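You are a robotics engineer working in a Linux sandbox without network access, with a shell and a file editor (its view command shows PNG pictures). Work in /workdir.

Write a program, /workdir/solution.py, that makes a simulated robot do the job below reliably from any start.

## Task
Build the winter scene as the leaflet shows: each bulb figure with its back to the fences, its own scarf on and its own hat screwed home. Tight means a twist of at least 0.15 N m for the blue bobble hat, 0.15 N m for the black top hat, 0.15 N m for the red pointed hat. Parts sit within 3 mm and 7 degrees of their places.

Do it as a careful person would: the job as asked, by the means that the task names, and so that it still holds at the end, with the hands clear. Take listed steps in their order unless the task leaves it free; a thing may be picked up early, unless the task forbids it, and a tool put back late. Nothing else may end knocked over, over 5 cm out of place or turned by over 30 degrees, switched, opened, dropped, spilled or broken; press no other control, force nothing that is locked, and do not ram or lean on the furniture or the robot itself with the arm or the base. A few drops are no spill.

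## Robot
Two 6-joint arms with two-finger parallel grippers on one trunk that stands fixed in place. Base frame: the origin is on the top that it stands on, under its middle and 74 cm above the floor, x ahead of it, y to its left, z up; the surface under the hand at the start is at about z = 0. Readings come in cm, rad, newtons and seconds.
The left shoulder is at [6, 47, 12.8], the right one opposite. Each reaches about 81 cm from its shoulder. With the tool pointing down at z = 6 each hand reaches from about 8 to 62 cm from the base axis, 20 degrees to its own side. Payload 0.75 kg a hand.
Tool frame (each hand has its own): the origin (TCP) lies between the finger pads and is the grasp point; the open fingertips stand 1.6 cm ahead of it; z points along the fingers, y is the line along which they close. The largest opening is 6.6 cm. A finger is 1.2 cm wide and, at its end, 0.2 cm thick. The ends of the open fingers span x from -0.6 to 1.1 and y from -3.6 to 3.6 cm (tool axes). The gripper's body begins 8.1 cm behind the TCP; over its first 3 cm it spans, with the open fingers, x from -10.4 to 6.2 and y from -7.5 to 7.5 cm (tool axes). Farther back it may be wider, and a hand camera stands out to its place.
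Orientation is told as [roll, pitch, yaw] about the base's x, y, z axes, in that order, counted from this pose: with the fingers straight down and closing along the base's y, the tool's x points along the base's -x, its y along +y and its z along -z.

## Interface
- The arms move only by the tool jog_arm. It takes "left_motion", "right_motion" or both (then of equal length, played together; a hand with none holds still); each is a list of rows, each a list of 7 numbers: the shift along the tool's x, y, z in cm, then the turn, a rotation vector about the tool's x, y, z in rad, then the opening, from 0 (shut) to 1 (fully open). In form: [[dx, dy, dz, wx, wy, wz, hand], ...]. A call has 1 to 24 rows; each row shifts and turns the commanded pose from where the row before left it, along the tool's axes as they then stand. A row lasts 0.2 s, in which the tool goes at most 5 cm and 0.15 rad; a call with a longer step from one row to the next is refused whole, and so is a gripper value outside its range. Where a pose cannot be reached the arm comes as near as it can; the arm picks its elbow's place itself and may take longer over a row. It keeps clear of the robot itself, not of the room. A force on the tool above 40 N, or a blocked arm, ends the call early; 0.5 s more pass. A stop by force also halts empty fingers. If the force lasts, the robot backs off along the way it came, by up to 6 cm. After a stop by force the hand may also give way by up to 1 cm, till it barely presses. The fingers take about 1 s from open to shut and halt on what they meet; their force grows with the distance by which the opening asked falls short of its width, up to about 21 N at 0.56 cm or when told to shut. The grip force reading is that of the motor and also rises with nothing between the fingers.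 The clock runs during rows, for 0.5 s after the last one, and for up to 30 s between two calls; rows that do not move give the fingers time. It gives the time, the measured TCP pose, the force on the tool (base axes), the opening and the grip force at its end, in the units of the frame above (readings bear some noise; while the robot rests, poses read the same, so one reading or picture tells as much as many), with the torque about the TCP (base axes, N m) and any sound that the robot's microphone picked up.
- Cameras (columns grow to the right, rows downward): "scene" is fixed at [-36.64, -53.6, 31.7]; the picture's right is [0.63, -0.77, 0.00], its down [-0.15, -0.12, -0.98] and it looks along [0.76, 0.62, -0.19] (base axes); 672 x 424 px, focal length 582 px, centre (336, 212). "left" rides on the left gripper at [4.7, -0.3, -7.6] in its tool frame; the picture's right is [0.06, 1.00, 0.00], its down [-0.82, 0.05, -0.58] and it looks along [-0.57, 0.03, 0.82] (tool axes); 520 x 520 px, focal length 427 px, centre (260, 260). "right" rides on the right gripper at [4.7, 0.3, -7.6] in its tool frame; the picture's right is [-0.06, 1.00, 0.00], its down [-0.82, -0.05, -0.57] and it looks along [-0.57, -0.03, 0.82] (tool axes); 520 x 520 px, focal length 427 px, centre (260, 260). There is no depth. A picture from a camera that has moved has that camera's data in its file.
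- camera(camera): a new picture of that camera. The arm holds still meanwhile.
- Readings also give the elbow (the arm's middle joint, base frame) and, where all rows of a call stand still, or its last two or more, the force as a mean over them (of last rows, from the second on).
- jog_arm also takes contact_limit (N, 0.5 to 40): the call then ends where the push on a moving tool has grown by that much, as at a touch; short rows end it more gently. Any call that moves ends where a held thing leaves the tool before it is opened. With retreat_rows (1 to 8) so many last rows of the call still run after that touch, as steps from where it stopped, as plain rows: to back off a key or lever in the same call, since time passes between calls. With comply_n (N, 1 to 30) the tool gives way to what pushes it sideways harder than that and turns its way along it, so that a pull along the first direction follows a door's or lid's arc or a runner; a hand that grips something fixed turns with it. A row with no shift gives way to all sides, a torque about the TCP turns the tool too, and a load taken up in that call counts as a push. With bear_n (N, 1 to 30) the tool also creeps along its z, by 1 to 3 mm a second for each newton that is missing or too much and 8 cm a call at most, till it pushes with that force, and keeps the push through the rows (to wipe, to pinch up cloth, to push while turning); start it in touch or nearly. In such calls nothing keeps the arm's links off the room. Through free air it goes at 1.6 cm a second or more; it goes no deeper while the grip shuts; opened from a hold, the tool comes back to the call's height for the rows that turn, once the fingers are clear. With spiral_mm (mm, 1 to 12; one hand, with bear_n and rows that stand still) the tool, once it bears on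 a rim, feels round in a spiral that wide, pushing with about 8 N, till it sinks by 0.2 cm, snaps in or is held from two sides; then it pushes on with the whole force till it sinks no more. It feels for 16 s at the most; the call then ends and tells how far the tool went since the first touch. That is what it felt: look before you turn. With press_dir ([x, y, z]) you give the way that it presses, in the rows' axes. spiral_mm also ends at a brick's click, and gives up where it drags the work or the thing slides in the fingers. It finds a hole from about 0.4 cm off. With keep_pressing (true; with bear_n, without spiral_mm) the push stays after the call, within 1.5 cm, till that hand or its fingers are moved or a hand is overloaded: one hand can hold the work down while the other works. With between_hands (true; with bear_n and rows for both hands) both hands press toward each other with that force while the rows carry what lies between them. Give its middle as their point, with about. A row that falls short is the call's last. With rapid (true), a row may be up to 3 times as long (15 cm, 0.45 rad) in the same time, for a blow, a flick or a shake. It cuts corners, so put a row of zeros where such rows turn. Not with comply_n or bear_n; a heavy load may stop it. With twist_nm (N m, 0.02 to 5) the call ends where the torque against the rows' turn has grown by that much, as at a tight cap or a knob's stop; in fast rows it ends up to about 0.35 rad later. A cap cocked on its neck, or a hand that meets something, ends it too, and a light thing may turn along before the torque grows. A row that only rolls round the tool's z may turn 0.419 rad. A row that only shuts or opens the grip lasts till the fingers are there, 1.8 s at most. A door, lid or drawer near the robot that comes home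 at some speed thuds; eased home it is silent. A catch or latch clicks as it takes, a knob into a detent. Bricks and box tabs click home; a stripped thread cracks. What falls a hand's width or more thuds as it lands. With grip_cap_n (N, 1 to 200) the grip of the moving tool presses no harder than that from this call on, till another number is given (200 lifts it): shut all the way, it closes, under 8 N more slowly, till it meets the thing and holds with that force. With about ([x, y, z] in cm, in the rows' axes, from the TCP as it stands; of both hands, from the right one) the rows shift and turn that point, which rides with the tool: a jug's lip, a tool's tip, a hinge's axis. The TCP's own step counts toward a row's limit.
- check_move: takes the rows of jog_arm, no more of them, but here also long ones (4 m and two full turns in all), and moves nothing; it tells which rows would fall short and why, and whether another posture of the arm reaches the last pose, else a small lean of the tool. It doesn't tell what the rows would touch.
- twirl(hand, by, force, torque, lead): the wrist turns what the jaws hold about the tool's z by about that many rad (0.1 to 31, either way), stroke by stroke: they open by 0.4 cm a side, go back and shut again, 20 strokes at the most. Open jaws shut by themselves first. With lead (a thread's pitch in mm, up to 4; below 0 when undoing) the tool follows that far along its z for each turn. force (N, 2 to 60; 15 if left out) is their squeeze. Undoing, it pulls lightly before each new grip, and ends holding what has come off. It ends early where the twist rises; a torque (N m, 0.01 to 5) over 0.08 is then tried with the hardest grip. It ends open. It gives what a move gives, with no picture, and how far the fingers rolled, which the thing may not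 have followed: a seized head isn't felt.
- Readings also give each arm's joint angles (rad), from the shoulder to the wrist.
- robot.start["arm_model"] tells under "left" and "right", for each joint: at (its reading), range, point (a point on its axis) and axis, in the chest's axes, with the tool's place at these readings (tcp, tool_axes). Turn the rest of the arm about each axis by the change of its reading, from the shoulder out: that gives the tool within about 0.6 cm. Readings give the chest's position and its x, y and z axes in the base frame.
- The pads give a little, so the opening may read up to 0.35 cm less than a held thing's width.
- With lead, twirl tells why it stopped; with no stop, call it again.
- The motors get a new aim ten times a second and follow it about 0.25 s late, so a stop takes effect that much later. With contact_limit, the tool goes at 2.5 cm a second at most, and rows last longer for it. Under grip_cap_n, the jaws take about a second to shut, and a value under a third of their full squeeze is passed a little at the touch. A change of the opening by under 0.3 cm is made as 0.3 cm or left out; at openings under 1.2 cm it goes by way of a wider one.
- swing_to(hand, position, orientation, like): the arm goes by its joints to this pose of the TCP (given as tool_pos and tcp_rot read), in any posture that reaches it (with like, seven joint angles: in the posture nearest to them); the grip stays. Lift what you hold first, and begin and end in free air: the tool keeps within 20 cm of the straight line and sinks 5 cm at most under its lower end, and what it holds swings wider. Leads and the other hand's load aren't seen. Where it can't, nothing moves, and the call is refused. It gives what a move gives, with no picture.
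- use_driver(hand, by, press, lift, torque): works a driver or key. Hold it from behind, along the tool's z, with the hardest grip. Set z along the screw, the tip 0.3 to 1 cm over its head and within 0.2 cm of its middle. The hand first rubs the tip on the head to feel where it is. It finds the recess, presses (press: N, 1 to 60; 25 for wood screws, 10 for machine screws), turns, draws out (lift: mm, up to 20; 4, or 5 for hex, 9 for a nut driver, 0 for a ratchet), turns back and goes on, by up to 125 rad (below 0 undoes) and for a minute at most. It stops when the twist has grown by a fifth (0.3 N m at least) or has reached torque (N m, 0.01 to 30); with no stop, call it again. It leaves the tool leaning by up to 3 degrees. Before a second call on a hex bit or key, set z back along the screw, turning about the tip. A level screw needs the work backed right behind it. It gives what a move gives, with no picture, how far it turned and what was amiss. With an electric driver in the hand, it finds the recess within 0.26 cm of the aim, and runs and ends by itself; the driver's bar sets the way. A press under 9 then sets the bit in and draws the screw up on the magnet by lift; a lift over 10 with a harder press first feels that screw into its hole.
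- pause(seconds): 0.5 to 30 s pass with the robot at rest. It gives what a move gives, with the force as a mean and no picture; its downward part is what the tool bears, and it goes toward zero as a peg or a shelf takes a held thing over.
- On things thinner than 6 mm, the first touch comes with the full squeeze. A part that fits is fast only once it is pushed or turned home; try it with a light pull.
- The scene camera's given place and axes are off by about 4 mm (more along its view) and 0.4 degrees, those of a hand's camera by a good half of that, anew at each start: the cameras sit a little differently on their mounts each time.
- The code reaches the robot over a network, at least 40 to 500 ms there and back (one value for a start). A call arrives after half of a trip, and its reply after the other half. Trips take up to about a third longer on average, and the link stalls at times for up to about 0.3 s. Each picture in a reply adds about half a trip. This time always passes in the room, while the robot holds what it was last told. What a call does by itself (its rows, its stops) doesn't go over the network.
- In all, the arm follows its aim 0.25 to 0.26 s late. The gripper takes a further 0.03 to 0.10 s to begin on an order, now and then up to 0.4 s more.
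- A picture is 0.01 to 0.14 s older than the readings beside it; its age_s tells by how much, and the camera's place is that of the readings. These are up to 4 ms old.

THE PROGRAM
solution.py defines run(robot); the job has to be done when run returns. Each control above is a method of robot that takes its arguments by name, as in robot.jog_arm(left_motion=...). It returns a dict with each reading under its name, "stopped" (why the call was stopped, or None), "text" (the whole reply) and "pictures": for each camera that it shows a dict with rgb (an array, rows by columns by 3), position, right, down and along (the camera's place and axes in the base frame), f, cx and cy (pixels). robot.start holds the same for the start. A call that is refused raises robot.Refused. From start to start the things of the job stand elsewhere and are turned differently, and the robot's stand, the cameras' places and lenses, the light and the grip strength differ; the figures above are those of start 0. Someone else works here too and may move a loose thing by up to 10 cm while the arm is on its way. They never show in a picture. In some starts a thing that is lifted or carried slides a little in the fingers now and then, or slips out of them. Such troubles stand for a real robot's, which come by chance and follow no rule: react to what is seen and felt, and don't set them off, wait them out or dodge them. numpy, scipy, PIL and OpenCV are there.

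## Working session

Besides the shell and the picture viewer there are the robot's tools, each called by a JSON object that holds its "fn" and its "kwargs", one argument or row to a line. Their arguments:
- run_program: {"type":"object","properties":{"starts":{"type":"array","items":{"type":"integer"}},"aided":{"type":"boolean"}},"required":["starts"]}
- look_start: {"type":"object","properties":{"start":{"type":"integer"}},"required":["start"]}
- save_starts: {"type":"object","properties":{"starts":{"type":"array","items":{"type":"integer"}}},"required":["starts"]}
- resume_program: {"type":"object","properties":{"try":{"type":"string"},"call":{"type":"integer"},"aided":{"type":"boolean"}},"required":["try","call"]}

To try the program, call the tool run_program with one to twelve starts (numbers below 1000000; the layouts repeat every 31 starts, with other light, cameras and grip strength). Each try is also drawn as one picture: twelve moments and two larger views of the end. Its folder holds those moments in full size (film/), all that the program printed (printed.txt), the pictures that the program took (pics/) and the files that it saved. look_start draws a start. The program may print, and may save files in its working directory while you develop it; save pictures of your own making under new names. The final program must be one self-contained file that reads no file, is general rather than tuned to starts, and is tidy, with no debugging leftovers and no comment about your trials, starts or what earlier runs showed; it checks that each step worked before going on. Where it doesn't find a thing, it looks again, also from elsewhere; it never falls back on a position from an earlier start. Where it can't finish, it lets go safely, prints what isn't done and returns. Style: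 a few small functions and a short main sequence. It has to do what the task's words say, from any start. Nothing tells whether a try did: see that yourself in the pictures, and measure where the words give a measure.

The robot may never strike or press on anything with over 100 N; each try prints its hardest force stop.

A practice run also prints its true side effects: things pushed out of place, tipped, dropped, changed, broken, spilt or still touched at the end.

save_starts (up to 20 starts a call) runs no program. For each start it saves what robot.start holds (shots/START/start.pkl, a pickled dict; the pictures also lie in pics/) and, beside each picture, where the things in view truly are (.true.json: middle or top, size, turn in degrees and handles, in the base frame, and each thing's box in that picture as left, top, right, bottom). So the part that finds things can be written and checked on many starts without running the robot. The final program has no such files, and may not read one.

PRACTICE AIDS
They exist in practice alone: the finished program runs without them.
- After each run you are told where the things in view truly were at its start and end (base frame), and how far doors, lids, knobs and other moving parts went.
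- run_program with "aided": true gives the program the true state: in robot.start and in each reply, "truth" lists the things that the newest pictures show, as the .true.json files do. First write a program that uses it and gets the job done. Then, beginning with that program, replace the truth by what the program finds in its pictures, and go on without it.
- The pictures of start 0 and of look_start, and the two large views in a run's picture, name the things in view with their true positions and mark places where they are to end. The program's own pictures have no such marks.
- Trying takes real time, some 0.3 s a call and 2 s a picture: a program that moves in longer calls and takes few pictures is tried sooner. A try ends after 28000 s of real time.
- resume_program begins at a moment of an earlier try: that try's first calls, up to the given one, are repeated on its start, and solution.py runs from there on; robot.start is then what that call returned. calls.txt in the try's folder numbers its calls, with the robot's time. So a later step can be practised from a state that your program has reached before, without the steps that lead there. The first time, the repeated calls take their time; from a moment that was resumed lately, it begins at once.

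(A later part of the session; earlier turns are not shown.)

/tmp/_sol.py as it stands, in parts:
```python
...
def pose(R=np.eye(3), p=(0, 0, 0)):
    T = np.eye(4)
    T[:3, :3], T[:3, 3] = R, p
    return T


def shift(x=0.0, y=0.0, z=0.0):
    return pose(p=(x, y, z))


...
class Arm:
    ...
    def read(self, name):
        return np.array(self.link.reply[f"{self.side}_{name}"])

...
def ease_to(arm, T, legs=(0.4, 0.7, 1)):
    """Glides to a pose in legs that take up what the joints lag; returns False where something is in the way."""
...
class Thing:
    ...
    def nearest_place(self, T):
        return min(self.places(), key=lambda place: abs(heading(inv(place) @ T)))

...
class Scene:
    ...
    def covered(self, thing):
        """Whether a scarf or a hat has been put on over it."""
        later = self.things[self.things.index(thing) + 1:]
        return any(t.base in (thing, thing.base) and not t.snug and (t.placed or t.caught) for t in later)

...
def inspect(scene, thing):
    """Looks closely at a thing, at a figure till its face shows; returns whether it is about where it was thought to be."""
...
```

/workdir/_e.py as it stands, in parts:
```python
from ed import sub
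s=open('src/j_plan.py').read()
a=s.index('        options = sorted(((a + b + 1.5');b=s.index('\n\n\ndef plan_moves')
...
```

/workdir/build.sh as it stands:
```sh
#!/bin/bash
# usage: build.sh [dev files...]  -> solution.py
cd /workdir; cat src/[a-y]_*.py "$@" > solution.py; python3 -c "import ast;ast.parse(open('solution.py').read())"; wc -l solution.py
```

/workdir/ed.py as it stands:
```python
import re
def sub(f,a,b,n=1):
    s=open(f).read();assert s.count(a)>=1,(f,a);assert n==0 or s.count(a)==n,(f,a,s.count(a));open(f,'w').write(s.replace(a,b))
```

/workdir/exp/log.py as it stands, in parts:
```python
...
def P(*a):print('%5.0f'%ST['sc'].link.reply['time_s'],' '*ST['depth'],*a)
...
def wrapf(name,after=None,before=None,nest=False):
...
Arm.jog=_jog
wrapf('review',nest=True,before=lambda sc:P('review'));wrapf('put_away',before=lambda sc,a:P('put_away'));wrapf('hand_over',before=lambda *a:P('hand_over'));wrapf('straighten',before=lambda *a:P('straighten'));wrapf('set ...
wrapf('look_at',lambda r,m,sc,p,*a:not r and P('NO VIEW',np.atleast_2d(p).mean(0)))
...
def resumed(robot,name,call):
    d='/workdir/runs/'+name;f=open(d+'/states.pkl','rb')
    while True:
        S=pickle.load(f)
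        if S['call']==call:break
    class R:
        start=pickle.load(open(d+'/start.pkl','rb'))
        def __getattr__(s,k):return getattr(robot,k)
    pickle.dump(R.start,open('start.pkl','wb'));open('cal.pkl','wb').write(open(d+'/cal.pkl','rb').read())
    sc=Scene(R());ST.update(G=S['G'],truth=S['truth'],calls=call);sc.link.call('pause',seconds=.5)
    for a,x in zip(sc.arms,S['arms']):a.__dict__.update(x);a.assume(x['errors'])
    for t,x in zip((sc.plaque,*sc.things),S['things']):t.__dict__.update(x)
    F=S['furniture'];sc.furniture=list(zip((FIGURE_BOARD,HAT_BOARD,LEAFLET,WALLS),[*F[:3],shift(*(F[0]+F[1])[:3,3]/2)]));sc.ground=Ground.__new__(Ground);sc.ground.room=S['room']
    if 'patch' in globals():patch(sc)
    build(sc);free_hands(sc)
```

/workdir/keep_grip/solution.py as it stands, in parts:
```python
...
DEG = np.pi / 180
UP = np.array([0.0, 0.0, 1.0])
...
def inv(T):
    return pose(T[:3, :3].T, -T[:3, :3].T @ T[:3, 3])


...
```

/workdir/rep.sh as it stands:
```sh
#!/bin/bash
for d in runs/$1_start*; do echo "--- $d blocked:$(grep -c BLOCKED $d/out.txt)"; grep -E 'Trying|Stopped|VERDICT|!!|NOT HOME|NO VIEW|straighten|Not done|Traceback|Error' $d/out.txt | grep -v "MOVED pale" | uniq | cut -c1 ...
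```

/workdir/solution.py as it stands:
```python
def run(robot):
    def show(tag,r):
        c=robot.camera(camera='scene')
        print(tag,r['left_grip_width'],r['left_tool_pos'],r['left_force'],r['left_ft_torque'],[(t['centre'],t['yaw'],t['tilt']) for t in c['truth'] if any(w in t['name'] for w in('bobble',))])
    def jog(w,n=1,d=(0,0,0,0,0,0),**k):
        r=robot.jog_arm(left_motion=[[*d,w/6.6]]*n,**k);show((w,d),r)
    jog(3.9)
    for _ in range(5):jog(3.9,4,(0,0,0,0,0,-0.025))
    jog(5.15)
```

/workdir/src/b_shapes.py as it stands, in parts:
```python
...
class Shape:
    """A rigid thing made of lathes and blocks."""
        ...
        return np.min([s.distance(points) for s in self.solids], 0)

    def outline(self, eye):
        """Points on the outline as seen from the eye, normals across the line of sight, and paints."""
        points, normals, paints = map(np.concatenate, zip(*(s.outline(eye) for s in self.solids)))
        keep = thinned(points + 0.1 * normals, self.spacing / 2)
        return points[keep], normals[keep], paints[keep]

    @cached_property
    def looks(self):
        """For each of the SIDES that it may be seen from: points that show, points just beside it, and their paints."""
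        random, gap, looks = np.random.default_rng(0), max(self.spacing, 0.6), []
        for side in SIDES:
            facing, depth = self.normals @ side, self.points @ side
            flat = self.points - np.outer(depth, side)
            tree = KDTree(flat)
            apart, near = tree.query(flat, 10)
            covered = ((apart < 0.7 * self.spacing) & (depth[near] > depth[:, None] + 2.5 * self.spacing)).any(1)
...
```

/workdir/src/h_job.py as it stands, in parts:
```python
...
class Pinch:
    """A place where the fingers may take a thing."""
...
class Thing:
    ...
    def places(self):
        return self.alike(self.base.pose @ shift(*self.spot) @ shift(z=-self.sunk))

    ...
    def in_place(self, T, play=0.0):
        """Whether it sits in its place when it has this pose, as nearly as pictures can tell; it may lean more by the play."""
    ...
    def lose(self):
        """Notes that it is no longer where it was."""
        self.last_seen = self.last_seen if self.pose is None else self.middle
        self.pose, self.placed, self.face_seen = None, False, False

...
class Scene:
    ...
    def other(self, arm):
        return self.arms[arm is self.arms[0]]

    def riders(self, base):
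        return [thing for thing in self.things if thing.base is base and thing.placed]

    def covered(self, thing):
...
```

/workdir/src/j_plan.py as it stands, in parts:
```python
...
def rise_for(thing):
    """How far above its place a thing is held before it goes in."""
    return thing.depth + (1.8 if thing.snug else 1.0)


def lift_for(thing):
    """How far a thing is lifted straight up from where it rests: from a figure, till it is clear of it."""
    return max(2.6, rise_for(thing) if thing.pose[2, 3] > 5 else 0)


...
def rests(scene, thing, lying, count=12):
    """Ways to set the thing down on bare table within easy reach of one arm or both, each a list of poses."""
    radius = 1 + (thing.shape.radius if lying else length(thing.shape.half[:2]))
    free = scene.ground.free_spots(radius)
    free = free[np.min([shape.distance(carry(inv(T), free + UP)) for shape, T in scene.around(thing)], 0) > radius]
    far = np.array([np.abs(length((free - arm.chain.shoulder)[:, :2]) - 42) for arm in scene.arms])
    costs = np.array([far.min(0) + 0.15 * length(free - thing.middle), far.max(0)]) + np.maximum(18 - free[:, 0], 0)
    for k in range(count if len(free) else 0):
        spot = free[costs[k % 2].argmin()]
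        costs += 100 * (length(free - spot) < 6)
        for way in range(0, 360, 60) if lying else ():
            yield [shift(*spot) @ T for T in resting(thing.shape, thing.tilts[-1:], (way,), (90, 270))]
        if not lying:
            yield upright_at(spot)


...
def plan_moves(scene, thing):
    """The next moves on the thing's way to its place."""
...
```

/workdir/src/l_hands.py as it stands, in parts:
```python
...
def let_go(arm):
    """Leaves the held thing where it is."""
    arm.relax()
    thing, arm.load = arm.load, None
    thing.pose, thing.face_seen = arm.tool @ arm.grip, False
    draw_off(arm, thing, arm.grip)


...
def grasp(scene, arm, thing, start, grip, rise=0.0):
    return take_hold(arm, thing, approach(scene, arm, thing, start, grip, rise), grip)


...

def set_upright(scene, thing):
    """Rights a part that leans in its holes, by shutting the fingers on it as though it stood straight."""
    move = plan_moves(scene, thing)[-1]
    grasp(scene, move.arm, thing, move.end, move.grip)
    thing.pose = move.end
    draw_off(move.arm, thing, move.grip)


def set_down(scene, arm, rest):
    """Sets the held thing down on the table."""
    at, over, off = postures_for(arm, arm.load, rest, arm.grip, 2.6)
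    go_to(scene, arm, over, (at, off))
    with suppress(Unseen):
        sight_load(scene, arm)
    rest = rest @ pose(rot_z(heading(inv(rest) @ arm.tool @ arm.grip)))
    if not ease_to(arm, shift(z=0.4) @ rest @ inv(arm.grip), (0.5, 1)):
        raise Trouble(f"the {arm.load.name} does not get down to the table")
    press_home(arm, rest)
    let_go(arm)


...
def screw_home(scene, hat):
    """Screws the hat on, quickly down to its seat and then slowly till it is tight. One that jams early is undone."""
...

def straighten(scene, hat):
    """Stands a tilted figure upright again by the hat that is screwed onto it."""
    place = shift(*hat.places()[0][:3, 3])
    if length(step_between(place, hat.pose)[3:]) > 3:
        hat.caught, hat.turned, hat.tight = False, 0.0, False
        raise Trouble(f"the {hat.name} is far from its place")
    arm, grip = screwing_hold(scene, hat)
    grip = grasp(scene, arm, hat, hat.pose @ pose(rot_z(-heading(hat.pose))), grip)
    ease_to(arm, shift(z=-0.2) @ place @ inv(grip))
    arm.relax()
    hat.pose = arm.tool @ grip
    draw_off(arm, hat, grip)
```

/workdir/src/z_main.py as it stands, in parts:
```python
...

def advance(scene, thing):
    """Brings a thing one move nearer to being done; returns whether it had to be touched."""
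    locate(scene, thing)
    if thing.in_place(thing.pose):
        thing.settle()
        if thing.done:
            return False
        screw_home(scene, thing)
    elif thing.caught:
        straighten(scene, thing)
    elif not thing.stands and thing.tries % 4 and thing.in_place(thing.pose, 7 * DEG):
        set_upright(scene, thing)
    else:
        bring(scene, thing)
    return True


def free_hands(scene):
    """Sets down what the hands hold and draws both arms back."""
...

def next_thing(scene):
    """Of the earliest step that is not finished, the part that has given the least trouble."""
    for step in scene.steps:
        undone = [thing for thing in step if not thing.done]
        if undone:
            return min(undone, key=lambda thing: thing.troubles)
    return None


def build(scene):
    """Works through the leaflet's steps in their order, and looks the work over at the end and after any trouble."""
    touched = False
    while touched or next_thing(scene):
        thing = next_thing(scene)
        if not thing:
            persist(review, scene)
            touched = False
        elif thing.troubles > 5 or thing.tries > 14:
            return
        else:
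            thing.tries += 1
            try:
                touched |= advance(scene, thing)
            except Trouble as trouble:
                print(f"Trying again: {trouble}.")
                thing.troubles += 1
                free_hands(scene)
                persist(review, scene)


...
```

```bash
cd /workdir && cp -r src old/src_0800 && python - <<'E'
from ed import sub
sub('src/b_shapes.py','''    @cached_property
    def looks(self):''','''    def topped(self, other, z):
        """This shape with a turned one set on it at this height."""
        top = copy(other.solids[0])
        top.origin, top.points = top.origin + z * UP, top.points + z * UP
        both = Shape(*self.solids, top)
        both.paints = np.where(both.points[:, 2] < z, self.paints[KDTree(self.points).query(both.points)[1]], both.paints)
        both.marks = self.marks
        return both

    @cached_property
    def looks(self):''')
s=open('src/l_hands.py').read()
s=s[:s.index('\n\ndef straighten')]
open('src/l_hands.py','w').write(s)
sub('src/z_main.py','''def advance(scene, thing):''','''def bring_back(scene, hat):
    """Puts back a figure that has left its pocket with its hat on; meanwhile it is one thing with what it wears."""
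    figure, z, crown = hat.base, hat.spot[2] - hat.sunk, hat.pinches[0]
    own, worn, T = (figure.shape, figure.pinches), scene.worn_by(figure), hat.pose @ shift(z=-z)
    for thing in (figure, *worn):
        thing.lose()
    figure.pose, figure.shape, figure.pinches = T, figure.shape.topped(hat.shape, z), (Pinch(crown.point + z * UP, crown.width),)
    build(scene, [[figure]])
    if figure.placed:
        figure.shape, figure.pinches = own
        for thing in worn:
            thing.pose = thing.places()[0]


def retrieve(scene, hat):
    """Sees to a hat that was put on and is not in its place: it sits askew, has taken its figure along, or has come off."""
    figure = hat.base
    if hat.in_place(hat.pose, 10 * DEG):
        screw_home(scene, hat)
    elif hat.turned and not (inspect(scene, figure) and figure.in_place(figure.pose)):
        bring_back(scene, hat)
    else:
        hat.caught, hat.turned, hat.tight = False, 0.0, False


def advance(scene, thing):''')
sub('src/z_main.py','straighten(scene, thing)','retrieve(scene, thing)')
sub('src/z_main.py','''def next_thing(scene):
    """Of the earliest step that is not finished, the part that has given the least trouble."""
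    for step in scene.steps:''','''def next_thing(steps):
    """Of the earliest step that is not finished, the part that has given the least trouble."""
    for step in steps:''')
sub('src/z_main.py','''def build(scene):
    """Works through the leaflet's steps in their order, and looks the work over at the end and after any trouble."""
    touched = False
    while touched or next_thing(scene):
        thing = next_thing(scene)''','''def build(scene, steps):
    """Works through the steps in their order, and looks the work over at the end and after any trouble."""
    touched = False
    while touched or next_thing(steps):
        thing = next_thing(steps)''')
sub('src/z_main.py','        build(scene)\n','        build(scene, scene.steps)\n')
sub('src/h_job.py','''    def riders(self, base):
        return [thing for thing in self.things if thing.base is base and thing.placed]
''','''    def worn_by(self, base):
        return [thing for thing in self.things if thing.base is base]

    def riders(self, base):
        return [thing for thing in self.worn_by(base) if thing.placed]
''')
sub('exp/log.py',"wrapf('straighten',before=lambda *a:P('straighten'))","wrapf('retrieve',before=lambda *a:P('retrieve'));wrapf('bring_back',before=lambda *a:P('bring_back'))")
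sub('exp/log.py',"    build(sc);free_hands(sc)","    build(sc,[[t for t in s if 'UPTO' not in globals() or sc.things.index(t)<UPTO] for s in sc.steps]);free_hands(sc)")
E
sed -i 's/straighten/retrieve|bring_back|set_upright/' rep.sh
grep -n "build(" exp/*.py | cut -c1-150
echo "RESUME=('046_start42',608);UPTO=7" > exp/r.py; ./build.sh src/z_main.py exp/log.py exp/r.py
```

```text
exp/drop.py:4:def _build(sc,_b=build):
exp/log.py:153:    build(sc,[[t for t in s if 'UPTO' not in globals() or sc.things.index(t)<UPTO] for s in sc.steps]);free_hands(sc)
exp/release.py:2:def _build(sc,_b=build):
2457 solution.py
```

{"fn": "resume_program", "kwargs": {
  "try": "046_start42",
  "call": 608,
  "aided": true
}}

```text
start 42: the program ran to its end; ended at 2586 s after 506 calls; force stops 0; side effects: snow scarf0 is still touched; snow hat0 is still touched; snow scarf0 does not stay where it was left; picture: runs/052_start42/film.png
truly, at the start (base frame, cm): pale blue plaque middle [28.5, 12.5, 0.9], turned -22.0 degrees; penguin bulb middle [44.0, 42.5, 6.6], turned -90.0 degrees; yellow scarf ring middle [31.0, -25.3, 2.0], turned 90.0 degrees; snowman bulb middle [44.0, 35.0, 6.6], turned 0.0 degrees; red scarf ring middle [31.0, -9.7, 2.0], turned 90.0 degrees; elf bulb middle [44.0, 50.0, 6.6], turned -90.0 degrees; purple scarf ring middle [31.0, -17.5, 2.0], turned 90.0 degrees; wooden fir tree middle [35.0, 50.5, 5.7], turned 90.0 degrees; craft stick fence middle [28.0, 48.5, 4.0], turned -90.0 degrees; wooden fir tree middle [33.2, 32.9, 5.7], turned -122.0 degrees; craft stick fence middle [28.0, 36.5, 4.0], turned -90.0 degrees; blue bobble hat middle [40.5, -15.4, 3.1], turned 124.0 degrees; black top hat middle [49.5, -23.9, 2.5],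 turned -115.0 degrees; red pointed hat middle [47.2, -6.9, 2.0], turned 156.0 degrees; figure board middle [37.0, 42.5, 1.2], turned -90.0 degrees; hat board middle [37.0, -17.5, 0.8], turned -90.0 degrees
truly, at the end (base frame, cm): pale blue plaque middle [28.6, 12.5, 0.9], turned -22.0 degrees; penguin bulb middle [13.6, -2.0, 2.7], turned -125.0 degrees; yellow scarf ring middle [18.0, -1.1, 4.0], turned 1.0 degrees; snowman bulb middle [27.5, 9.9, 6.5], turned -23.0 degrees; red scarf ring middle [27.5, 9.8, 7.4], turned -65.0 degrees; elf bulb middle [35.9, 6.4, 6.5], turned -22.0 degrees; purple scarf ring middle [35.8, 6.5, 7.4], turned 76.0 degrees; wooden fir tree middle [35.0, 50.5, 5.7], turned 90.0 degrees; craft stick fence middle [28.0, 48.5, 4.0], turned -90.0 degrees; wooden fir tree middle [33.2, 32.9, 5.7], turned -122.0 degrees; craft stick fence middle [28.0, 36.5, 4.0], turned -90.0 degrees; blue bobble hat middle [19.4, -2.4, 1.7], turned 87.0 degrees; black top hat middle [49.5, -23.9, 2.5], turned -115.0 degrees; red pointed hat middle [47.2, -6.9, 2.0], turned 156.0 degrees; hat board middle [37.0, -17.5, 0.8], turned -90.0 degrees; yellow t-shirt middle [43.2, -41.9, 3.1], its own corners (two of the hem, then the upper outer ends) [[44.3, -45.1, 0.9], [45.0, -42.5, 0.1], [51.8, -36.1, 0.1], [33.2, -44.6, 0.2]], the middle of its top edge [41.5, -37.5, 0.2], 21% lying open
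```

```bash
cd /workdir && cut -c1-190 runs/052_start42/out.txt | sed 's/  */ /g' | head -70
```

```text
 1362 == bobble hat 6 cpu2 real41 mem417 call609
 1367 !!MOVED penguin bulb [18.0, 11.6, 7.6] -24.0 0 -> [24.1, 17.1, 4.5] -51.0 100
 1367 !!MOVED yellow scarf ring [18.0, 11.6, 8.5] 113.0 3 -> [24.8, 17.9, 4.6] 139.0 92
 1372 near [0, 1] m-0.19(l-0.19 s0.03 n6) Terr[-10.82 -8.98 9.94] tilt 7/100 
 1377 near [0, 1, 2] m-0.21(l-0.21 s0.06 n20) Terr[-9.08 -8.61 9.4 ] tilt 0/100 | d[-0.03 -0.56 0.67] t0.3 y7.2
 1384 near [0, 1, 2, 3] m-0.15(l-0.23 s0.16 n72) Terr[-8.93 -8.52 9.31] tilt 5/100 | d[ 0.03 -0.64 0.59] t4.9 y7.2
 1430 find bobble hat [4, 5, 6, 7, 8, 9, 10, 11] m1.14(l0.54 s0.61 n402) Terr[-0.13 0.04 -0.09] tilt 101/100
 1442 near [12, 13] m1.04(l0.37 s0.67 n170) Terr[-0.08 0. 0.04] tilt 100/100 
 1442 retrieve
 1452 near [14, 15] m-0.16(l-0.19 s0.12 n30) Terr[-5.25 -3.98 1.75] tilt 0/100 | d[-0.15 -0.23 -0.19] t0.0 y7.9
 1452 find penguin [14, 15] m0.06(l-0.01 s0.26 n40) Terr[-2.73 -2.72 -1.43] tilt 109/100
 1458 near [14, 15, 16] m-0.19(l-0.21 s0.10 n39) Terr[-5.27 -3.98 1.78] tilt 0/100 | d[-0.16 -0.24 -0.16] t0.0 y1.1
 1458 find penguin [14, 15, 16] m-0.03(l-0.12 s0.21 n67) Terr[-2.73 -4.22 -1.24] tilt 105/100
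 1462 near [14, 15, 16, 17] m-0.18(l-0.23 s0.12 n64) Terr[-5.31 -4.04 1.71] tilt 0/100 | d[-0.17 -0.31 -0.23] t0.0 y3.5
 1462 find penguin [14, 15, 16, 17] m0.11(l-0.10 s0.26 n119) face Terr[-1.74 -2.54 0.1 ] tilt 96/100
 1462 bring_back
 1462 == penguin 3 cpu19 real96 mem417 call649
 1475 near [18, 19] m0.73(l0.05 s0.68 n333) face Terr[ 0.72 0.89 -0.19] tilt 100/100 
 1475 find penguin [18, 19] m0.49(l0.03 s0.47 n236) Terr[ 0.93 0.63 -0.51] tilt 97/100
 1482 near [18, 19, 20] m0.73(l0.07 s0.65 n497) face Terr[ 0.75 0.89 -0.18] tilt 100/100 
 1482 find penguin [18, 19, 20] m0.72(l0.06 s0.65 n494) face Terr[ 0.74 0.89 -0.18] tilt 100/100
 1493 near [18, 19, 20, 21] m0.68(l0.04 s0.64 n637) face Terr[ 0.75 0.89 -0.16] tilt 100/100 
 1493 find penguin [18, 19, 20, 21] m0.67(l0.03 s0.63 n633) face Terr[ 0.74 0.89 -0.17] tilt 100/100
 1493 plan left p70 @[-0. 0. 11.] [41. 24. 0.]
 1505 last 22 m0.37(l-0.03 s0.58 n102) [-0.04 0.04 0.01] Terr[ 0.7 0.92 -0.16] tilt 100/100
 1512 grasp left 3.48 [-0.01 0. -0.1 ]
 1514 set_down
 1527 !!MOVED yellow scarf ring [24.8, 17.9, 4.6] 139.0 92 -> [40.5, 24.4, 9.0] -53.0 10
 1527 !!MOVED blue bobble hat [28.0, 21.4, 3.5] 146.0 100 -> [40.9, 24.4, 13.8] -67.0 1
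 1532 load [23, 24, 25] s0.63 n387 d[-0. 0.13 -0.03] t0.8 y43.5 Tmm[-0.3 0.4 12.1] tilt 2/2 yaw-89
 1543 home d[-0.24 0.08 -0.06] t0.4 y0.1 [-1.9 0.6 6. ] 3.48
 1547 == penguin 4 cpu32 real147 mem417 call683
 1550 !!MOVED yellow scarf ring [40.5, 24.4, 8.9] -53.0 10 -> [40.9, 23.9, 6.8] -53.0 11
 1550 !!MOVED blue bobble hat [40.9, 24.4, 13.7] -67.0 2 -> [41.2, 23.9, 11.7] -66.0 0
 1557 near [26, 27] m0.70(l0.16 s0.54 n237) Terr[-0.1 0.03 1.18] tilt 0/0 yaw-0 
 1557 find penguin [26, 27] m0.70(l0.17 s0.53 n233) Terr[-0.11 0.03 1.17] tilt 0/0 yaw-0
 1563 near [26, 27, 28] m0.74(l0.17 s0.58 n400) face Terr[-0.11 0.03 1.17] tilt 0/0 yaw1 
 1563 find penguin [26, 27, 28] m0.50(l0.13 s0.37 n254) face Terr[0.1 0.32 0.84] tilt 0/0 yaw4
 1574 near [26, 27, 28, 29] m0.68(l0.14 s0.54 n471) face Terr[-0.13 0.02 1.17] tilt 0/0 yaw1 
 1574 find penguin [26, 27, 28, 29] m0.70(l0.16 s0.54 n469) face Terr[-0.13 0.02 1.18] tilt 0/0 yaw1
 1574 plan left p0 @[ 0. 0. 11.] in
 1590 last 30 m0.38(l-0.09 s0.66 n107) [0.01 0.07 0.02] Terr[-0.12 0.1 1.2 ] tilt 0/0 yaw1
 1597 grasp left 3.36 [ 0. 0.1 -0. ]
 1606 !!MOVED yellow scarf ring [40.9, 23.9, 6.8] -53.0 11 -> [40.7, 23.7, 9.6] -57.0 8
 1606 !!MOVED blue bobble hat [41.2, 23.9, 11.7] -66.0 0 -> [40.9, 23.8, 14.5] -71.0 0
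 1630 !!MOVED yellow scarf ring [40.7, 23.7, 9.6] -57.0 8 -> [19.4, 13.1, 9.6] 88.0 9
 1630 !!MOVED blue bobble hat [40.9, 23.8, 14.5] -71.0 0 -> [19.2, 13.2, 14.5] 73.0 1
 1639 base s0.97 n104 d[0.03 0.07 0. ] t0.0 y-0.3
 1639 load [32, 33, 34] s0.56 n293 d[ 0. -0.03 0.15] t0.6 y-4.4 Tmm[ 0.3 -0.4 13. ] tilt 0/1 yaw1
 1651 lineup 12s d[-0.03 0.03 -0. ] t0.2 y0.4
 1663 home d[ 0.12 -0.19 0.02] t0.6 y0.5 [-1.5 -1.2 15.3] 3.36
 1668 == penguin 5 cpu45 real225 mem417 call733
 1671 !!MOVED yellow scarf ring [19.4, 13.2, 9.6] 88.0 9 -> [19.4, 13.2, 7.5] 92.0 8
 1671 !!MOVED blue bobble hat [19.3, 13.2, 14.4] 74.0 1 -> [19.2, 13.3, 12.4] 77.0 0
 1677 near [35, 36] m0.57(l0.09 s0.48 n178) Terr[-0.04 -0.04 1.2 ] tilt 0/0 yaw8 | d[ 0.04 -0.07 0.05] t0.0 y5.9
 1688 near [35, 36, 37] m0.66(l0.14 s0.52 n315) Terr[-0.01 0.02 1.23] tilt 0/0 yaw-6 | d[ 0.05 -0.01 0.08] t0.0 y-7.6
 1696 near [35, 36, 37, 38] m0.70(l0.17 s0.52 n435) face Terr[-0.04 0.01 1.22] tilt 0/0 yaw6 | d[ 0.02 -0.02 0.07] t0.0 y4.7
 1696 review
 1727 near red scarf [40, 41, 42, 43] m0.84(l0.18 s0.66 n175) Terr[0.02 0.08 0. ] tilt 0/1 | d[ 0.06 -0.03 0. ] t0.0 y4.6
 1727 near purple scarf [40, 41, 42, 43] m0.75(l0.20 s0.75 n112) Terr[ 0. 0.04 -0.03] tilt 0/4 | d[-0.05 0. -0.03] t0.0 y0.2
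 1727 == yellow scarf 3 cpu51 real256 mem417 call756
 1737 near [44, 45] m0.73(l0.02 s0.84 n127) Terr[-0.05 0.06 -0.13] tilt 8/8 | d[ 0.15 0.02 -0.02] t7.7 y0.2
 1744 near [44, 45, 46] m0.92(l0.10 s0.82 n187) Terr[-0.05 0.07 -0.13] tilt 8/8 | d[ 0.16 0.03 -0.02] t7.8 y0.2
 1744 plan left p10 @[0. 0. 1.1] in
 1753 last 47 m0.22(l-0.01 s0.72 n48) [-0.03 0. 0.02] Terr[-0.08 0.07 -0.11] tilt 8/8
 1760 grasp left 5.42 [0. 0. 0.08]
 1767 !!MOVED penguin bulb [19.2, 13.3, 6.5] -24.0 0 -> [17.9, 13.8, 7.6] -36.0 19
 1767 !!MOVED blue bobble hat [19.2, 13.3, 12.4] 77.0 0 -> [19.4, 12.7, 13.2] 64.0 19
Trying again: the penguin is no longer where it was.
Trying again: the penguin is no longer where it was.
```

View /workdir/runs/052_start42/film.png

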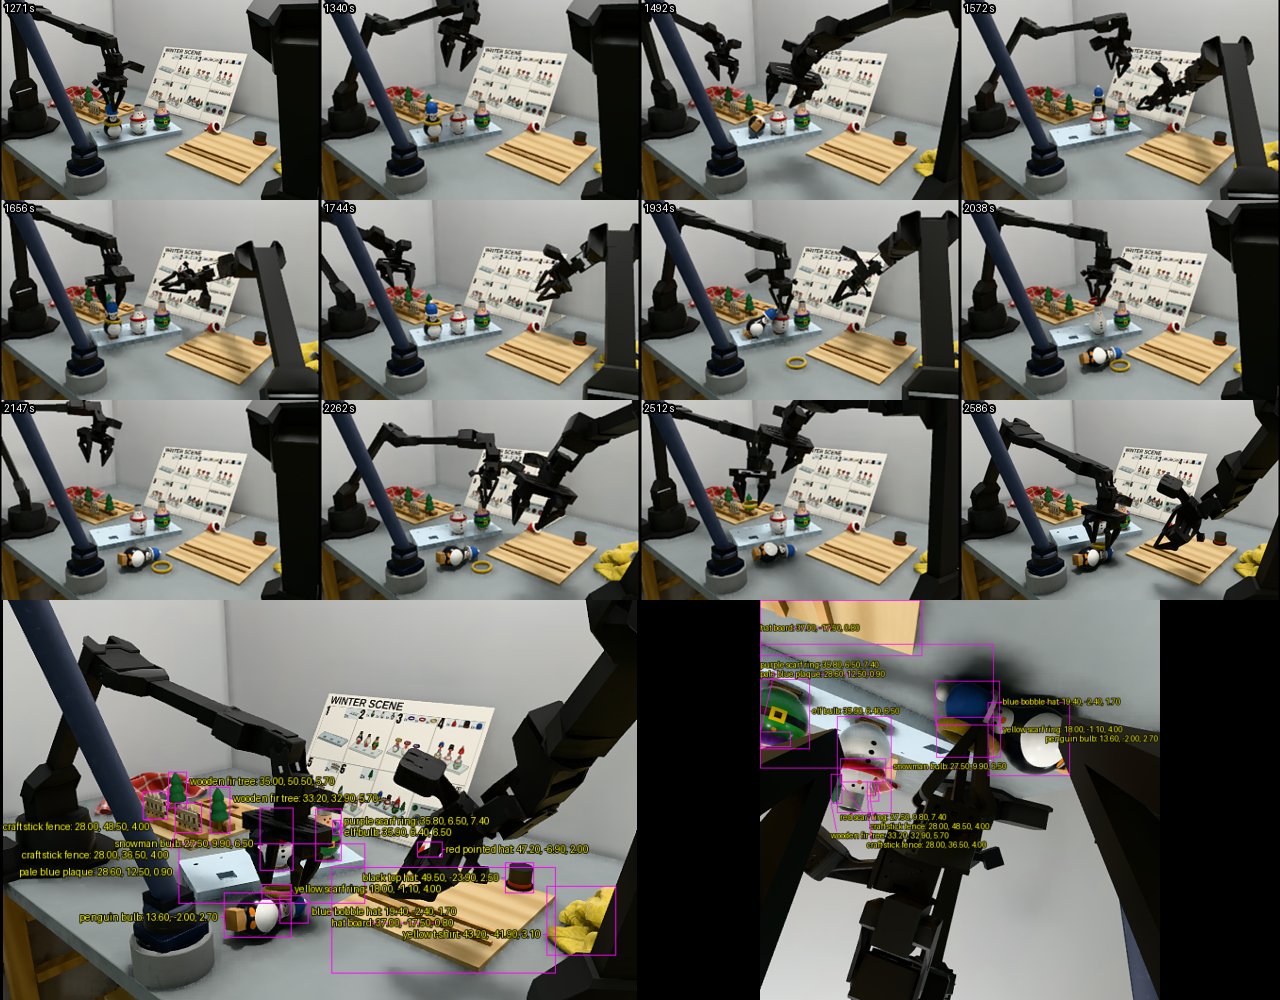

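```bash
cd /workdir && cut -c1-170 runs/052_start42/out.txt | sed 's/  */ /g' | grep -v "^ [0-9]* \(near\|find\|final\)" | sed -n '40,200p' | tail -60
```

```text
Traceback (most recent call last):
 File "solution.py", line 2285, in build
 touched |= advance(scene, thing)
 ~~~~~~~^^^^^^^^^^^^^^
 File "solution.py", line 2356, in g
 try:r=f(*a,**k)
 ~^^^^^^^^
 File "solution.py", line 2248, in advance
 bring(scene, thing)
 ~~~~~^^^^^^^^^^^^^^
 File "solution.py", line 2205, in bring
 persist(put_in, scene, final.arm, spot)
 ~~~~~~~^^^^^^^^^^^^^^^^^^^^^^^^^^^^^^^^
 File "solution.py", line 2192, in persist
 return action(*arguments)
 File "solution.py", line 2055, in put_in
 sight_load(scene, arm, thing.base)
 ~~~~~~~~~~^^^^^^^^^^^^^^^^^^^^^^^^
 File "solution.py", line 1907, in sight_load
 seen = lined_up(scene, base, seen, scene.pieces([scene.plaque, base]) + [(thing.shape, T)], carry(T, thing.tips) - UP)
 File "solution.py", line 2356, in g
 try:r=f(*a,**k)
 ~^^^^^^^^
 File "solution.py", line 1880, in lined_up
 raise Trouble(f"the {base.name} is no longer where it was")
<run_path>.Trouble: the penguin is no longer where it was

During handling of the above exception, another exception occurred:

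Traceback (most recent call last):
 File "solution.py", line 2438, in run
 try:resumed(robot,*RESUME) if 'RESUME' in globals() else _run(robot)
 ~~~~~~~^^^^^^^^^^^^^^^
 File "solution.py", line 2456, in resumed
 build(sc,[[t for t in s if 'UPTO' not in globals() or sc.things.index(t)<UPTO] for s in sc.steps]);free_hands(sc)
 ~~~~~^^^^^^^^^^^^^^^^^^^^^^^^^^^^^^^^^^^^^^^^^^^^^^^^^^^^^^^^^^^^^^^^^^^^^^^^^^^^^^^^^^^^^^^^^^^^^
 File "solution.py", line 2289, in build
 free_hands(scene)
 ~~~~~~~~~~^^^^^^^
 File "solution.py", line 2257, in free_hands
 put_away(scene, arm)
 ~~~~~~~~^^^^^^^^^^^^
 File "solution.py", line 2356, in g
 try:r=f(*a,**k)
 ~^^^^^^^^
 File "solution.py", line 2093, in put_away
 for holds in itertools.islice((holds for holds in ways if holds.best()[0] < np.inf), 3):
 ~~~~~~~~~~~~~~~~^^^^^^^^^^^^^^^^^^^^^^^^^^^^^^^^^^^^^^^^^^^^^^^^^^^^^^^^^^
 File "solution.py", line 2093, in <genexpr>
 for holds in itertools.islice((holds for holds in ways if holds.best()[0] < np.inf), 3):
 ^^^^
 File "solution.py", line 2091, in <genexpr>
 ways = (Holds(arm, thing, ends, [arm.grip], 2.6, scene.around(thing), 0.2)
 ~~~~~^^^^^^^^^^^^^^^^^^^^^^^^^^^^^^^^^^^^^^^^^^^^^^^^^^^^^^^^^^^^^
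 File "solution.py", line 1531, in __init__
 T = np.array(poses)[:, None] @ np.linalg.inv(grips)
 ~~~~~~~~~~~~~~~~~~~~~~~~~^~~~~~~~~~~~~~~~~~~~~~
ValueError: matmul: Input operand 1 has a mismatch in its core dimension 0, with gufunc signature (n?,k),(k,m?)->(n?,m?) (size 4 is different from 1)

 2586 VERDICT ['penguin 16.09 t100 y-90', 'yellow scarf 13.80 t9 y0', 'bobble hat 18.64 t100 y0', 'top hat 41.36 t0 y0', 'pointed hat 20.79 t118 y0', 'left fence 17.70 t
```

```bash
cd /workdir && python - <<'E'
from ed import sub
sub('src/j_plan.py','''for way in range(0, 360, 60) if lying else ():''','''for way in range(0, 360, 60) if lying and thing.tilts else ():''')
sub('src/j_plan.py','''    return max(2.6, rise_for(thing) if thing.pose[2, 3] > 5 else 0)''','''    return rise_for(thing) if thing.pose[2, 3] > 6 and not thing.snug else 2.6''')
sub('src/h_job.py','''    def worn_by(self, base):
        return [thing for thing in self.things if thing.base is base]

    def riders(self, base):
        return [thing for thing in self.worn_by(base) if thing.placed]
''','''    def riders(self, base):
        return [thing for thing in self.things if thing.base is base and thing.placed]
''')
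sub('src/z_main.py','''    own, worn, T = (figure.shape, figure.pinches), scene.worn_by(figure), hat.pose @ shift(z=-z)
    for thing in (figure, *worn):
''','''    own, ring, T = (figure.shape, figure.pinches), next(t for t in scene.things if t.base is figure), hat.pose @ shift(z=-z)
    for thing in (figure, ring, hat):
''')
sub('src/z_main.py','''        for thing in worn:
            thing.pose = thing.places()[0]
''','''        ring.pose, hat.pose = ring.places()[0], hat.places()[0]
        ring.depth = 0.5  # it cannot be lifted over the hat
''')
E
./build.sh src/z_main.py exp/log.py exp/r.py
```

```text
2454 solution.py
```

{"fn": "resume_program", "kwargs": {
  "try": "046_start42",
  "call": 608,
  "aided": true
}}

```text
start 42: the program ran to its end; ended at 2631 s after 481 calls; force stops 0; side effects: none; picture: runs/053_start42/film.png
truly, at the start (base frame, cm): pale blue plaque middle [28.5, 12.5, 0.9], turned -22.0 degrees; penguin bulb middle [44.0, 42.5, 6.6], turned -90.0 degrees; yellow scarf ring middle [31.0, -25.3, 2.0], turned 90.0 degrees; snowman bulb middle [44.0, 35.0, 6.6], turned 0.0 degrees; red scarf ring middle [31.0, -9.7, 2.0], turned 90.0 degrees; elf bulb middle [44.0, 50.0, 6.6], turned -90.0 degrees; purple scarf ring middle [31.0, -17.5, 2.0], turned 90.0 degrees; wooden fir tree middle [35.0, 50.5, 5.7], turned 90.0 degrees; craft stick fence middle [28.0, 48.5, 4.0], turned -90.0 degrees; wooden fir tree middle [33.2, 32.9, 5.7], turned -122.0 degrees; craft stick fence middle [28.0, 36.5, 4.0], turned -90.0 degrees; blue bobble hat middle [40.5, -15.4, 3.1], turned 124.0 degrees; black top hat middle [49.5, -23.9, 2.5], turned -115.0 degrees; red pointed hat middle [47.2, -6.9, 2.0], turned 156.0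 degrees; figure board middle [37.0, 42.5, 1.2], turned -90.0 degrees; hat board middle [37.0, -17.5, 0.8], turned -90.0 degrees
truly, at the end (base frame, cm): pale blue plaque middle [28.6, 12.5, 0.9], turned -22.0 degrees; penguin bulb middle [29.3, 28.0, 2.7], turned 79.0 degrees; yellow scarf ring middle [17.9, -7.1, 0.5], turned 81.0 degrees; snowman bulb middle [27.5, 9.9, 6.5], turned -22.0 degrees; red scarf ring middle [27.5, 9.8, 7.4], turned 2.0 degrees; elf bulb middle [35.9, 6.4, 6.5], turned -22.0 degrees; purple scarf ring middle [35.8, 6.5, 7.4], turned 76.0 degrees; wooden fir tree middle [35.0, 50.5, 5.7], turned 90.0 degrees; craft stick fence middle [28.0, 48.5, 4.0], turned -90.0 degrees; wooden fir tree middle [33.2, 32.9, 5.7], turned -122.0 degrees; craft stick fence middle [28.0, 36.5, 4.0], turned -90.0 degrees; blue bobble hat middle [34.8, 26.2, 1.8], turned 52.0 degrees; black top hat middle [49.5, -23.9, 2.5], turned -115.0 degrees; red pointed hat middle [47.2, -6.8, 2.0], turned 156.0 degrees; yellow t-shirt middle [43.2, -41.9, 3.1], its own corners (two of the hem, then the upper outer ends) [[44.3, -45.1, 0.9], [45.0, -42.5, 0.1], [51.8, -36.1, 0.1], [33.2, -44.6, 0.2]], the middle of its top edge [41.5, -37.5, 0.2], 21% lying open; figure board middle [37.0, 42.5, 1.2], turned -90.0 degrees
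```

```bash
cd /workdir && cut -c1-170 runs/053_start42/out.txt | sed 's/  */ /g' | grep -v "^ [0-9]* \(find\|final\)" | sed -n '20,75p'
```

```text
 1520 set_down
 1533 !!MOVED yellow scarf ring [24.8, 17.9, 4.6] 139.0 92 -> [40.6, 24.2, 8.8] -53.0 10
 1533 !!MOVED blue bobble hat [28.0, 21.4, 3.5] 146.0 100 -> [41.0, 24.2, 13.7] -66.0 1
 1539 load [23, 24, 25] s0.54 n343 d[ 0.12 0.06 -0.11] t1.5 y-9.6 Tmm[ 0.2 -0. 11.9] tilt 2/1 yaw38
 1550 home d[-0.19 -0.13 -0.03] t0.8 y0.4 [-3.6 0.5 8. ] 3.48
 1554 == penguin 4 cpu37 real119 mem417 call684
 1558 !!MOVED yellow scarf ring [40.6, 24.2, 8.9] -53.0 10 -> [40.8, 23.9, 6.8] -52.0 10
 1558 !!MOVED blue bobble hat [41.0, 24.2, 13.7] -66.0 1 -> [41.1, 23.9, 11.7] -66.0 0
 1564 near [26, 27] m0.67(l0.13 s0.53 n231) Terr[-0.06 0.13 1.19] tilt 0/0 yaw-152 
 1570 near [26, 27, 28] m0.72(l0.15 s0.57 n395) face Terr[-0.09 0.1 1.16] tilt 0/0 yaw0 
 1582 near [26, 27, 28, 29] m0.67(l0.13 s0.54 n471) face Terr[-0.1 0.1 1.18] tilt 0/0 yaw0 
 1582 plan left p0 @[ 0. 0. 11.] in
 1599 last 30 m0.36(l-0.09 s0.65 n104) [-0. 0.09 0.02] Terr[-0.1 0.18 1.2 ] tilt 0/0 yaw0
 1606 grasp left 3.45 [-0. -0.16 -0.05]
 1614 !!MOVED yellow scarf ring [40.8, 23.9, 6.8] -52.0 10 -> [41.2, 24.0, 9.6] -52.0 9
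 1614 !!MOVED blue bobble hat [41.1, 23.9, 11.7] -66.0 0 -> [41.4, 24.1, 14.5] -66.0 0
 1640 !!MOVED yellow scarf ring [41.2, 24.0, 9.6] -52.0 9 -> [19.5, 13.3, 9.6] 91.0 8
 1640 !!MOVED blue bobble hat [41.4, 24.1, 14.5] -66.0 0 -> [19.2, 13.4, 14.4] 77.0 1
 1649 base s0.99 n103 d[0.02 0.08 0. ] t0.0 y-0.2
 1649 load [32, 33, 34] s0.59 n316 d[0.2 0.16 0.06] t1.3 y0.0 Tmm[-0.1 -1. 13.3] tilt 1/1 yaw2
 1662 lineup 12s d[-0.01 -0.04 -0.06] t0.1 y-0.0
 1674 home d[ 0.17 -0.27 0.03] t0.8 y0.3 [-0.4 -3.2 12.9] 3.45
 1679 == penguin 5 cpu53 real197 mem417 call734
 1682 !!MOVED yellow scarf ring [19.5, 13.3, 9.5] 91.0 9 -> [19.4, 13.2, 7.5] 90.0 9
 1682 !!MOVED blue bobble hat [19.3, 13.5, 14.3] 77.0 1 -> [19.2, 13.3, 12.4] 76.0 0
 1688 near [35, 36] m0.59(l0.11 s0.48 n176) Terr[-0.04 -0.02 1.17] tilt 0/0 yaw6 | d[ 0.04 -0.06 0.01] t0.0 y3.8
 1699 near [35, 36, 37] m0.63(l0.14 s0.49 n302) Terr[-0.02 0.01 1.18] tilt 0/0 yaw7 | d[ 0.04 -0.02 0.03] t0.0 y4.9
 1708 near [35, 36, 37, 38] m0.69(l0.16 s0.54 n442) face Terr[-0.03 0.02 1.19] tilt 0/0 yaw5 | d[ 0.03 -0.02 0.04] t0.0 y3.5
 1708 review
 1740 near red scarf [40, 41, 42, 43] m0.86(l0.20 s0.65 n167) Terr[ 0.06 0.06 -0.11] tilt 0/1 | d[ 0.08 -0.08 -0.11] t0.0 y2.0
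 1740 near purple scarf [40, 41, 42, 43] m0.76(l0.20 s0.75 n113) Terr[-0. 0.02 0.03] tilt 0/4 | d[-0.01 -0.01 0.03] t0.0 y-0.1
 1740 == yellow scarf 3 cpu62 real229 mem417 call757
 1750 near [44, 45] m0.74(l0.07 s0.82 n122) Terr[-0.07 0.03 -0.16] tilt 7/9 | d[ 0.15 -0.02 -0.05] t7.5 y0.3
 1757 near [44, 45, 46] m0.94(l0.11 s0.83 n186) Terr[-0.1 0.08 -0.13] tilt 9/9 | d[ 0.09 0.03 -0.02] t9.4 y2.5
 1757 plan left p10 @[0. 0. 1.1] in
 1768 last 47 m0.18(l0.02 s0.61 n40) [-0.02 -0.04 0.02] Terr[-0.12 0.04 -0.1 ] tilt 9/9
 1775 grasp left 5.51 [ 0.02 0. -0.09]
Trying again: the left arm finds no way.
Trying again: the left arm finds no way.
Trying again: the left arm finds no way.
 1809 put_away
 1809 set_down
 1822 !!MOVED penguin bulb [19.3, 13.3, 6.9] -22.0 2 -> [29.3, 28.0, 2.7] 79.0 99
 1822 !!MOVED blue bobble hat [19.4, 13.1, 12.8] 78.0 2 -> [34.8, 26.2, 1.8] 52.0 99
 1833 load [51, 52, 53] s0.61 n118 d[-0.08 -0.11 0.25] t2.5 y0.0 Tmm[ 342.7 -182.1 -37.5] tilt 2/2
 1842 home d[ 0.09 -0.13 0.2 ] t0.3 y0.3 [-0.9 3.6 10.8] 5.48
 1858 review
 1887 near red scarf [55, 56, 57, 58] m0.92(l0.24 s0.68 n180) Terr[ 0.02 0.03 -0.19] tilt 0/1 | d[ 0.03 -0.1 -0.19] t0.0 y2.8
 1887 near purple scarf [55, 56, 57, 58] m0.94(l0.18 s0.80 n144) Terr[-0.03 0.07 -0.09] tilt 4/4 | d[-0.03 -0.01 -0.09] t4.3 y-0.8
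 1887 == yellow scarf 4 cpu80 real319 mem417 call811
 1899 near [59, 60] m1.03(l0.43 s0.65 n138) Terr[ 0.02 -0.02 -0.18] tilt 0/0 
 1899 plan left p10 @[0. 0. 1.1] in
 1905 last 61 m0.64(l0.39 s0.62 n60) [ 0.07 -0.08 0. ] Terr[ 0.09 -0.09 -0.18] tilt 0/0
 1912 grasp left 5.42 [-0.08 0. 0.08]
Trying again: the left arm finds no way.
Trying again: the left arm finds no way.
```

```bash
cd /workdir && python - <<'E'
from ed import sub
sub('src/j_plan.py','''    return rise_for(thing) if thing.pose[2, 3] > 6 and not thing.snug else 2.6''','''    return max(2.6, rise_for(thing) if thing.pose[2, 3] > 5 else 0)''')
sub('src/z_main.py','''        ring.depth = 0.5  # it cannot be lifted over the hat
''','')
sub('src/z_main.py','''    elif not thing.stands and thing.tries % 4 and thing.in_place(thing.pose, 7 * DEG):''','''    elif thing.in_place(thing.pose, 9 * DEG) and (thing.tries % 4 or scene.covered(thing)):''')
s=open('src/l_hands.py').read()
a=s.index('def set_upright');b=s.index('def set_down')
s=s[:a]+'''def set_upright(scene, thing):
    """Rights a part that leans in its place, without lifting it out."""
    move = plan_moves(scene, thing)[0]
    arm = move.arm
    arm.grip, arm.load = grasp(scene, arm, thing, move.start, move.grip), thing
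    ease_to(arm, thing.nearest_place(move.start) @ inv(arm.grip), (1, 1))
    let_go(arm)


'''+s[b:]
open('src/l_hands.py','w').write(s)
E
./build.sh src/z_main.py exp/log.py exp/r.py
```

```text
2454 solution.py
```

{"fn": "resume_program", "kwargs": {
  "try": "046_start42",
  "call": 608,
  "aided": true
}}

```text
start 42: the program ran to its end; ended at 1839 s after 191 calls; force stops 0; side effects: none; picture: runs/054_start42/film.png
truly, at the start (base frame, cm): pale blue plaque middle [28.5, 12.5, 0.9], turned -22.0 degrees; penguin bulb middle [44.0, 42.5, 6.6], turned -90.0 degrees; yellow scarf ring middle [31.0, -25.3, 2.0], turned 90.0 degrees; snowman bulb middle [44.0, 35.0, 6.6], turned 0.0 degrees; red scarf ring middle [31.0, -9.7, 2.0], turned 90.0 degrees; elf bulb middle [44.0, 50.0, 6.6], turned -90.0 degrees; purple scarf ring middle [31.0, -17.5, 2.0], turned 90.0 degrees; wooden fir tree middle [35.0, 50.5, 5.7], turned 90.0 degrees; craft stick fence middle [28.0, 48.5, 4.0], turned -90.0 degrees; wooden fir tree middle [33.2, 32.9, 5.7], turned -122.0 degrees; craft stick fence middle [28.0, 36.5, 4.0], turned -90.0 degrees; blue bobble hat middle [40.5, -15.4, 3.1], turned 124.0 degrees; black top hat middle [49.5, -23.9, 2.5], turned -115.0 degrees; red pointed hat middle [47.2, -6.9, 2.0], turned 156.0 degrees; figure board middle [37.0, 42.5, 1.2], turned -90.0 degrees; hat board middle [37.0, -17.5, 0.8], turned -90.0 degrees
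truly, at the end (base frame, cm): pale blue plaque middle [28.6, 12.5, 0.9], turned -22.0 degrees; penguin bulb middle [19.2, 13.4, 6.5], turned -23.0 degrees; yellow scarf ring middle [19.2, 13.4, 7.4], turned 89.0 degrees; snowman bulb middle [27.6, 9.8, 6.5], turned -22.0 degrees; red scarf ring middle [27.5, 9.8, 7.4], turned 2.0 degrees; elf bulb middle [35.9, 6.4, 6.5], turned -22.0 degrees; purple scarf ring middle [35.8, 6.5, 7.4], turned 76.0 degrees; wooden fir tree middle [35.0, 50.5, 5.7], turned 90.0 degrees; craft stick fence middle [28.0, 48.5, 4.0], turned -90.0 degrees; wooden fir tree middle [33.2, 32.9, 5.7], turned -122.0 degrees; craft stick fence middle [28.0, 36.5, 4.0], turned -90.0 degrees; blue bobble hat middle [19.2, 13.4, 12.4], turned 77.0 degrees; black top hat middle [49.5, -23.9, 2.5], turned -115.0 degrees; red pointed hat middle [47.2, -6.8, 2.0], turned 156.0 degrees; figure board middle [37.0, 42.5, 1.2], turned -90.0 degrees; yellow t-shirt middle [43.2, -41.9, 3.1], its own corners (two of the hem, then the upper outer ends) [[44.3, -45.1, 0.9], [45.0, -42.5, 0.1], [51.8, -36.1, 0.1], [33.2, -44.6, 0.2]], the middle of its top edge [41.5, -37.5, 0.2], 21% lying open
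```

```bash
cd /workdir && cut -c1-170 runs/054_start42/out.txt | sed 's/  */ /g' | grep -v "^ [0-9]* \(find\)" | tail -32 | head -23; sed -i 's/608/589/' exp/r.py;  ./build.sh src/z_main.py exp/log.py exp/r.py
```

```text
 1734 near red scarf [40, 41, 42, 43] m0.88(l0.21 s0.67 n179) Terr[ 0.01 0.08 -0.03] tilt 0/1 | d[ 0.04 -0.06 -0.03] t0.0 y2.0
 1734 near purple scarf [40, 41, 42, 43] m0.75(l0.20 s0.74 n111) Terr[-0.03 0.02 0.01] tilt 0/4 | d[ 0.02 -0.02 0.01] t0.0 y-0.1
 1734 == yellow scarf 3 cpu57 real226 mem417 call756
 1744 near [44, 45] m0.78(l0.06 s0.85 n127) Terr[-0.06 0.05 -0.14] tilt 9/9 | d[ 0.15 0.02 -0.04] t9.0 y1.7
 1744 set_upright
 1744 plan left p10 @[0. 0. 1.1] in
 1756 last 46 m0.19(l0.01 s0.63 n42) [-0.05 -0.01 0.04] Terr[-0.12 0.04 -0.1 ] tilt 9/9
 1763 grasp left 5.51 [0.05 0. 0.04]
 1770 == yellow scarf 4 cpu61 real246 mem417 call773
 1776 near [47, 48] m0.82(l0.08 s0.85 n131) Terr[-0.12 0.04 -0.12] tilt 0/2 | d[ 0.01 -0.12 -0.12] t0.0 y2.4
 1776 == purple scarf 3 cpu62 real250 mem417 call777
 1785 near [49, 50] m0.96(l0.22 s0.83 n134) Terr[ 0.01 0.05 -0.09] tilt 5/4 | d[ 0.01 0.04 -0.09] t5.0 y-6.1
 1785 == bobble hat 7 cpu63 real255 mem417 call781
 1798 near [51, 52] m0.93(l0.51 s0.51 n122) Terr[-0.05 -0.08 -0.03] tilt 0/0 | d[ 0.02 -0.02 0.04] t0.0 y0.8
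 1798 review
 1825 near red scarf [54, 55, 56, 57] m0.89(l0.20 s0.69 n178) Terr[ 0.05 0.06 -0.15] tilt 0/1 | d[ 0.07 -0.09 -0.15] t0.0 y0.9
 1825 near purple scarf [54, 55, 56, 57] m0.87(l0.19 s0.76 n134) Terr[-0.05 0.05 -0. ] tilt 0/4 | d[-0. -0.05 -0.01] t0.0 y-0.1
 1825 near bobble hat [54, 55, 56, 57] m1.27(l0.53 s0.74 n226) Terr[-0.03 0.02 -0.08] tilt 0/0 | d[ 0. 0.09 -0.01] t0.0 y1.0
 1839 final penguin [-0.05 0.11 0.06] tilt 0 yaw -1.0
 1839 final snowman [ 0.08 -0.08 0.06] tilt 0 yaw 0.0
 1839 final elf [ 0.05 -0.12 0.06] tilt 0 yaw 0.0
 1839 final yellow scarf [-0.05 0.11 0. ] tilt 2 yaw -0.0
 1839 final red scarf [-0.01 -0.12 0. ] tilt 1 yaw 0.0
2454 solution.py
```

{"fn": "resume_program", "kwargs": {
  "try": "046_start42",
  "call": 589,
  "aided": true
}}

```text
start 42: the program ran to its end; ended at 1581 s after 108 calls; force stops 0; side effects: none; picture: runs/055_start42/film.png
truly, at the start (base frame, cm): pale blue plaque middle [28.5, 12.5, 0.9], turned -22.0 degrees; penguin bulb middle [44.0, 42.5, 6.6], turned -90.0 degrees; yellow scarf ring middle [31.0, -25.3, 2.0], turned 90.0 degrees; snowman bulb middle [44.0, 35.0, 6.6], turned 0.0 degrees; red scarf ring middle [31.0, -9.7, 2.0], turned 90.0 degrees; elf bulb middle [44.0, 50.0, 6.6], turned -90.0 degrees; purple scarf ring middle [31.0, -17.5, 2.0], turned 90.0 degrees; wooden fir tree middle [35.0, 50.5, 5.7], turned 90.0 degrees; craft stick fence middle [28.0, 48.5, 4.0], turned -90.0 degrees; wooden fir tree middle [33.2, 32.9, 5.7], turned -122.0 degrees; craft stick fence middle [28.0, 36.5, 4.0], turned -90.0 degrees; blue bobble hat middle [40.5, -15.4, 3.1], turned 124.0 degrees; black top hat middle [49.5, -23.9, 2.5], turned -115.0 degrees; red pointed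 hat middle [47.2, -6.9, 2.0], turned 156.0 degrees; figure board middle [37.0, 42.5, 1.2], turned -90.0 degrees; hat board middle [37.0, -17.5, 0.8], turned -90.0 degrees
truly, at the end (base frame, cm): pale blue plaque middle [28.6, 12.5, 0.9], turned -22.0 degrees; penguin bulb middle [19.2, 13.3, 6.5], turned -23.0 degrees; yellow scarf ring middle [19.2, 13.3, 7.4], turned 114.0 degrees; snowman bulb middle [27.6, 9.8, 6.5], turned -22.0 degrees; red scarf ring middle [27.5, 9.8, 7.4], turned 2.0 degrees; elf bulb middle [35.9, 6.4, 6.5], turned -22.0 degrees; purple scarf ring middle [35.8, 6.5, 7.4], turned 76.0 degrees; wooden fir tree middle [35.0, 50.5, 5.7], turned 90.0 degrees; craft stick fence middle [28.0, 48.5, 4.0], turned -90.0 degrees; wooden fir tree middle [33.2, 32.9, 5.7], turned -122.0 degrees; craft stick fence middle [28.0, 36.5, 4.0], turned -90.0 degrees; blue bobble hat middle [19.2, 13.3, 12.4], turned 78.0 degrees; black top hat middle [49.5, -23.9, 2.5], turned -115.0 degrees; red pointed hat middle [47.2, -6.8, 2.0], turned 156.0 degrees; yellow t-shirt middle [43.2, -41.9, 3.1], its own corners (two of the hem, then the upper outer ends) [[44.3, -45.1, 0.9], [45.0, -42.5, 0.1], [51.8, -36.1, 0.1], [33.2, -44.6, 0.2]], the middle of its top edge [41.5, -37.5, 0.2], 21% lying open; figure board middle [37.0, 42.5, 1.2], turned -90.0 degrees
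```

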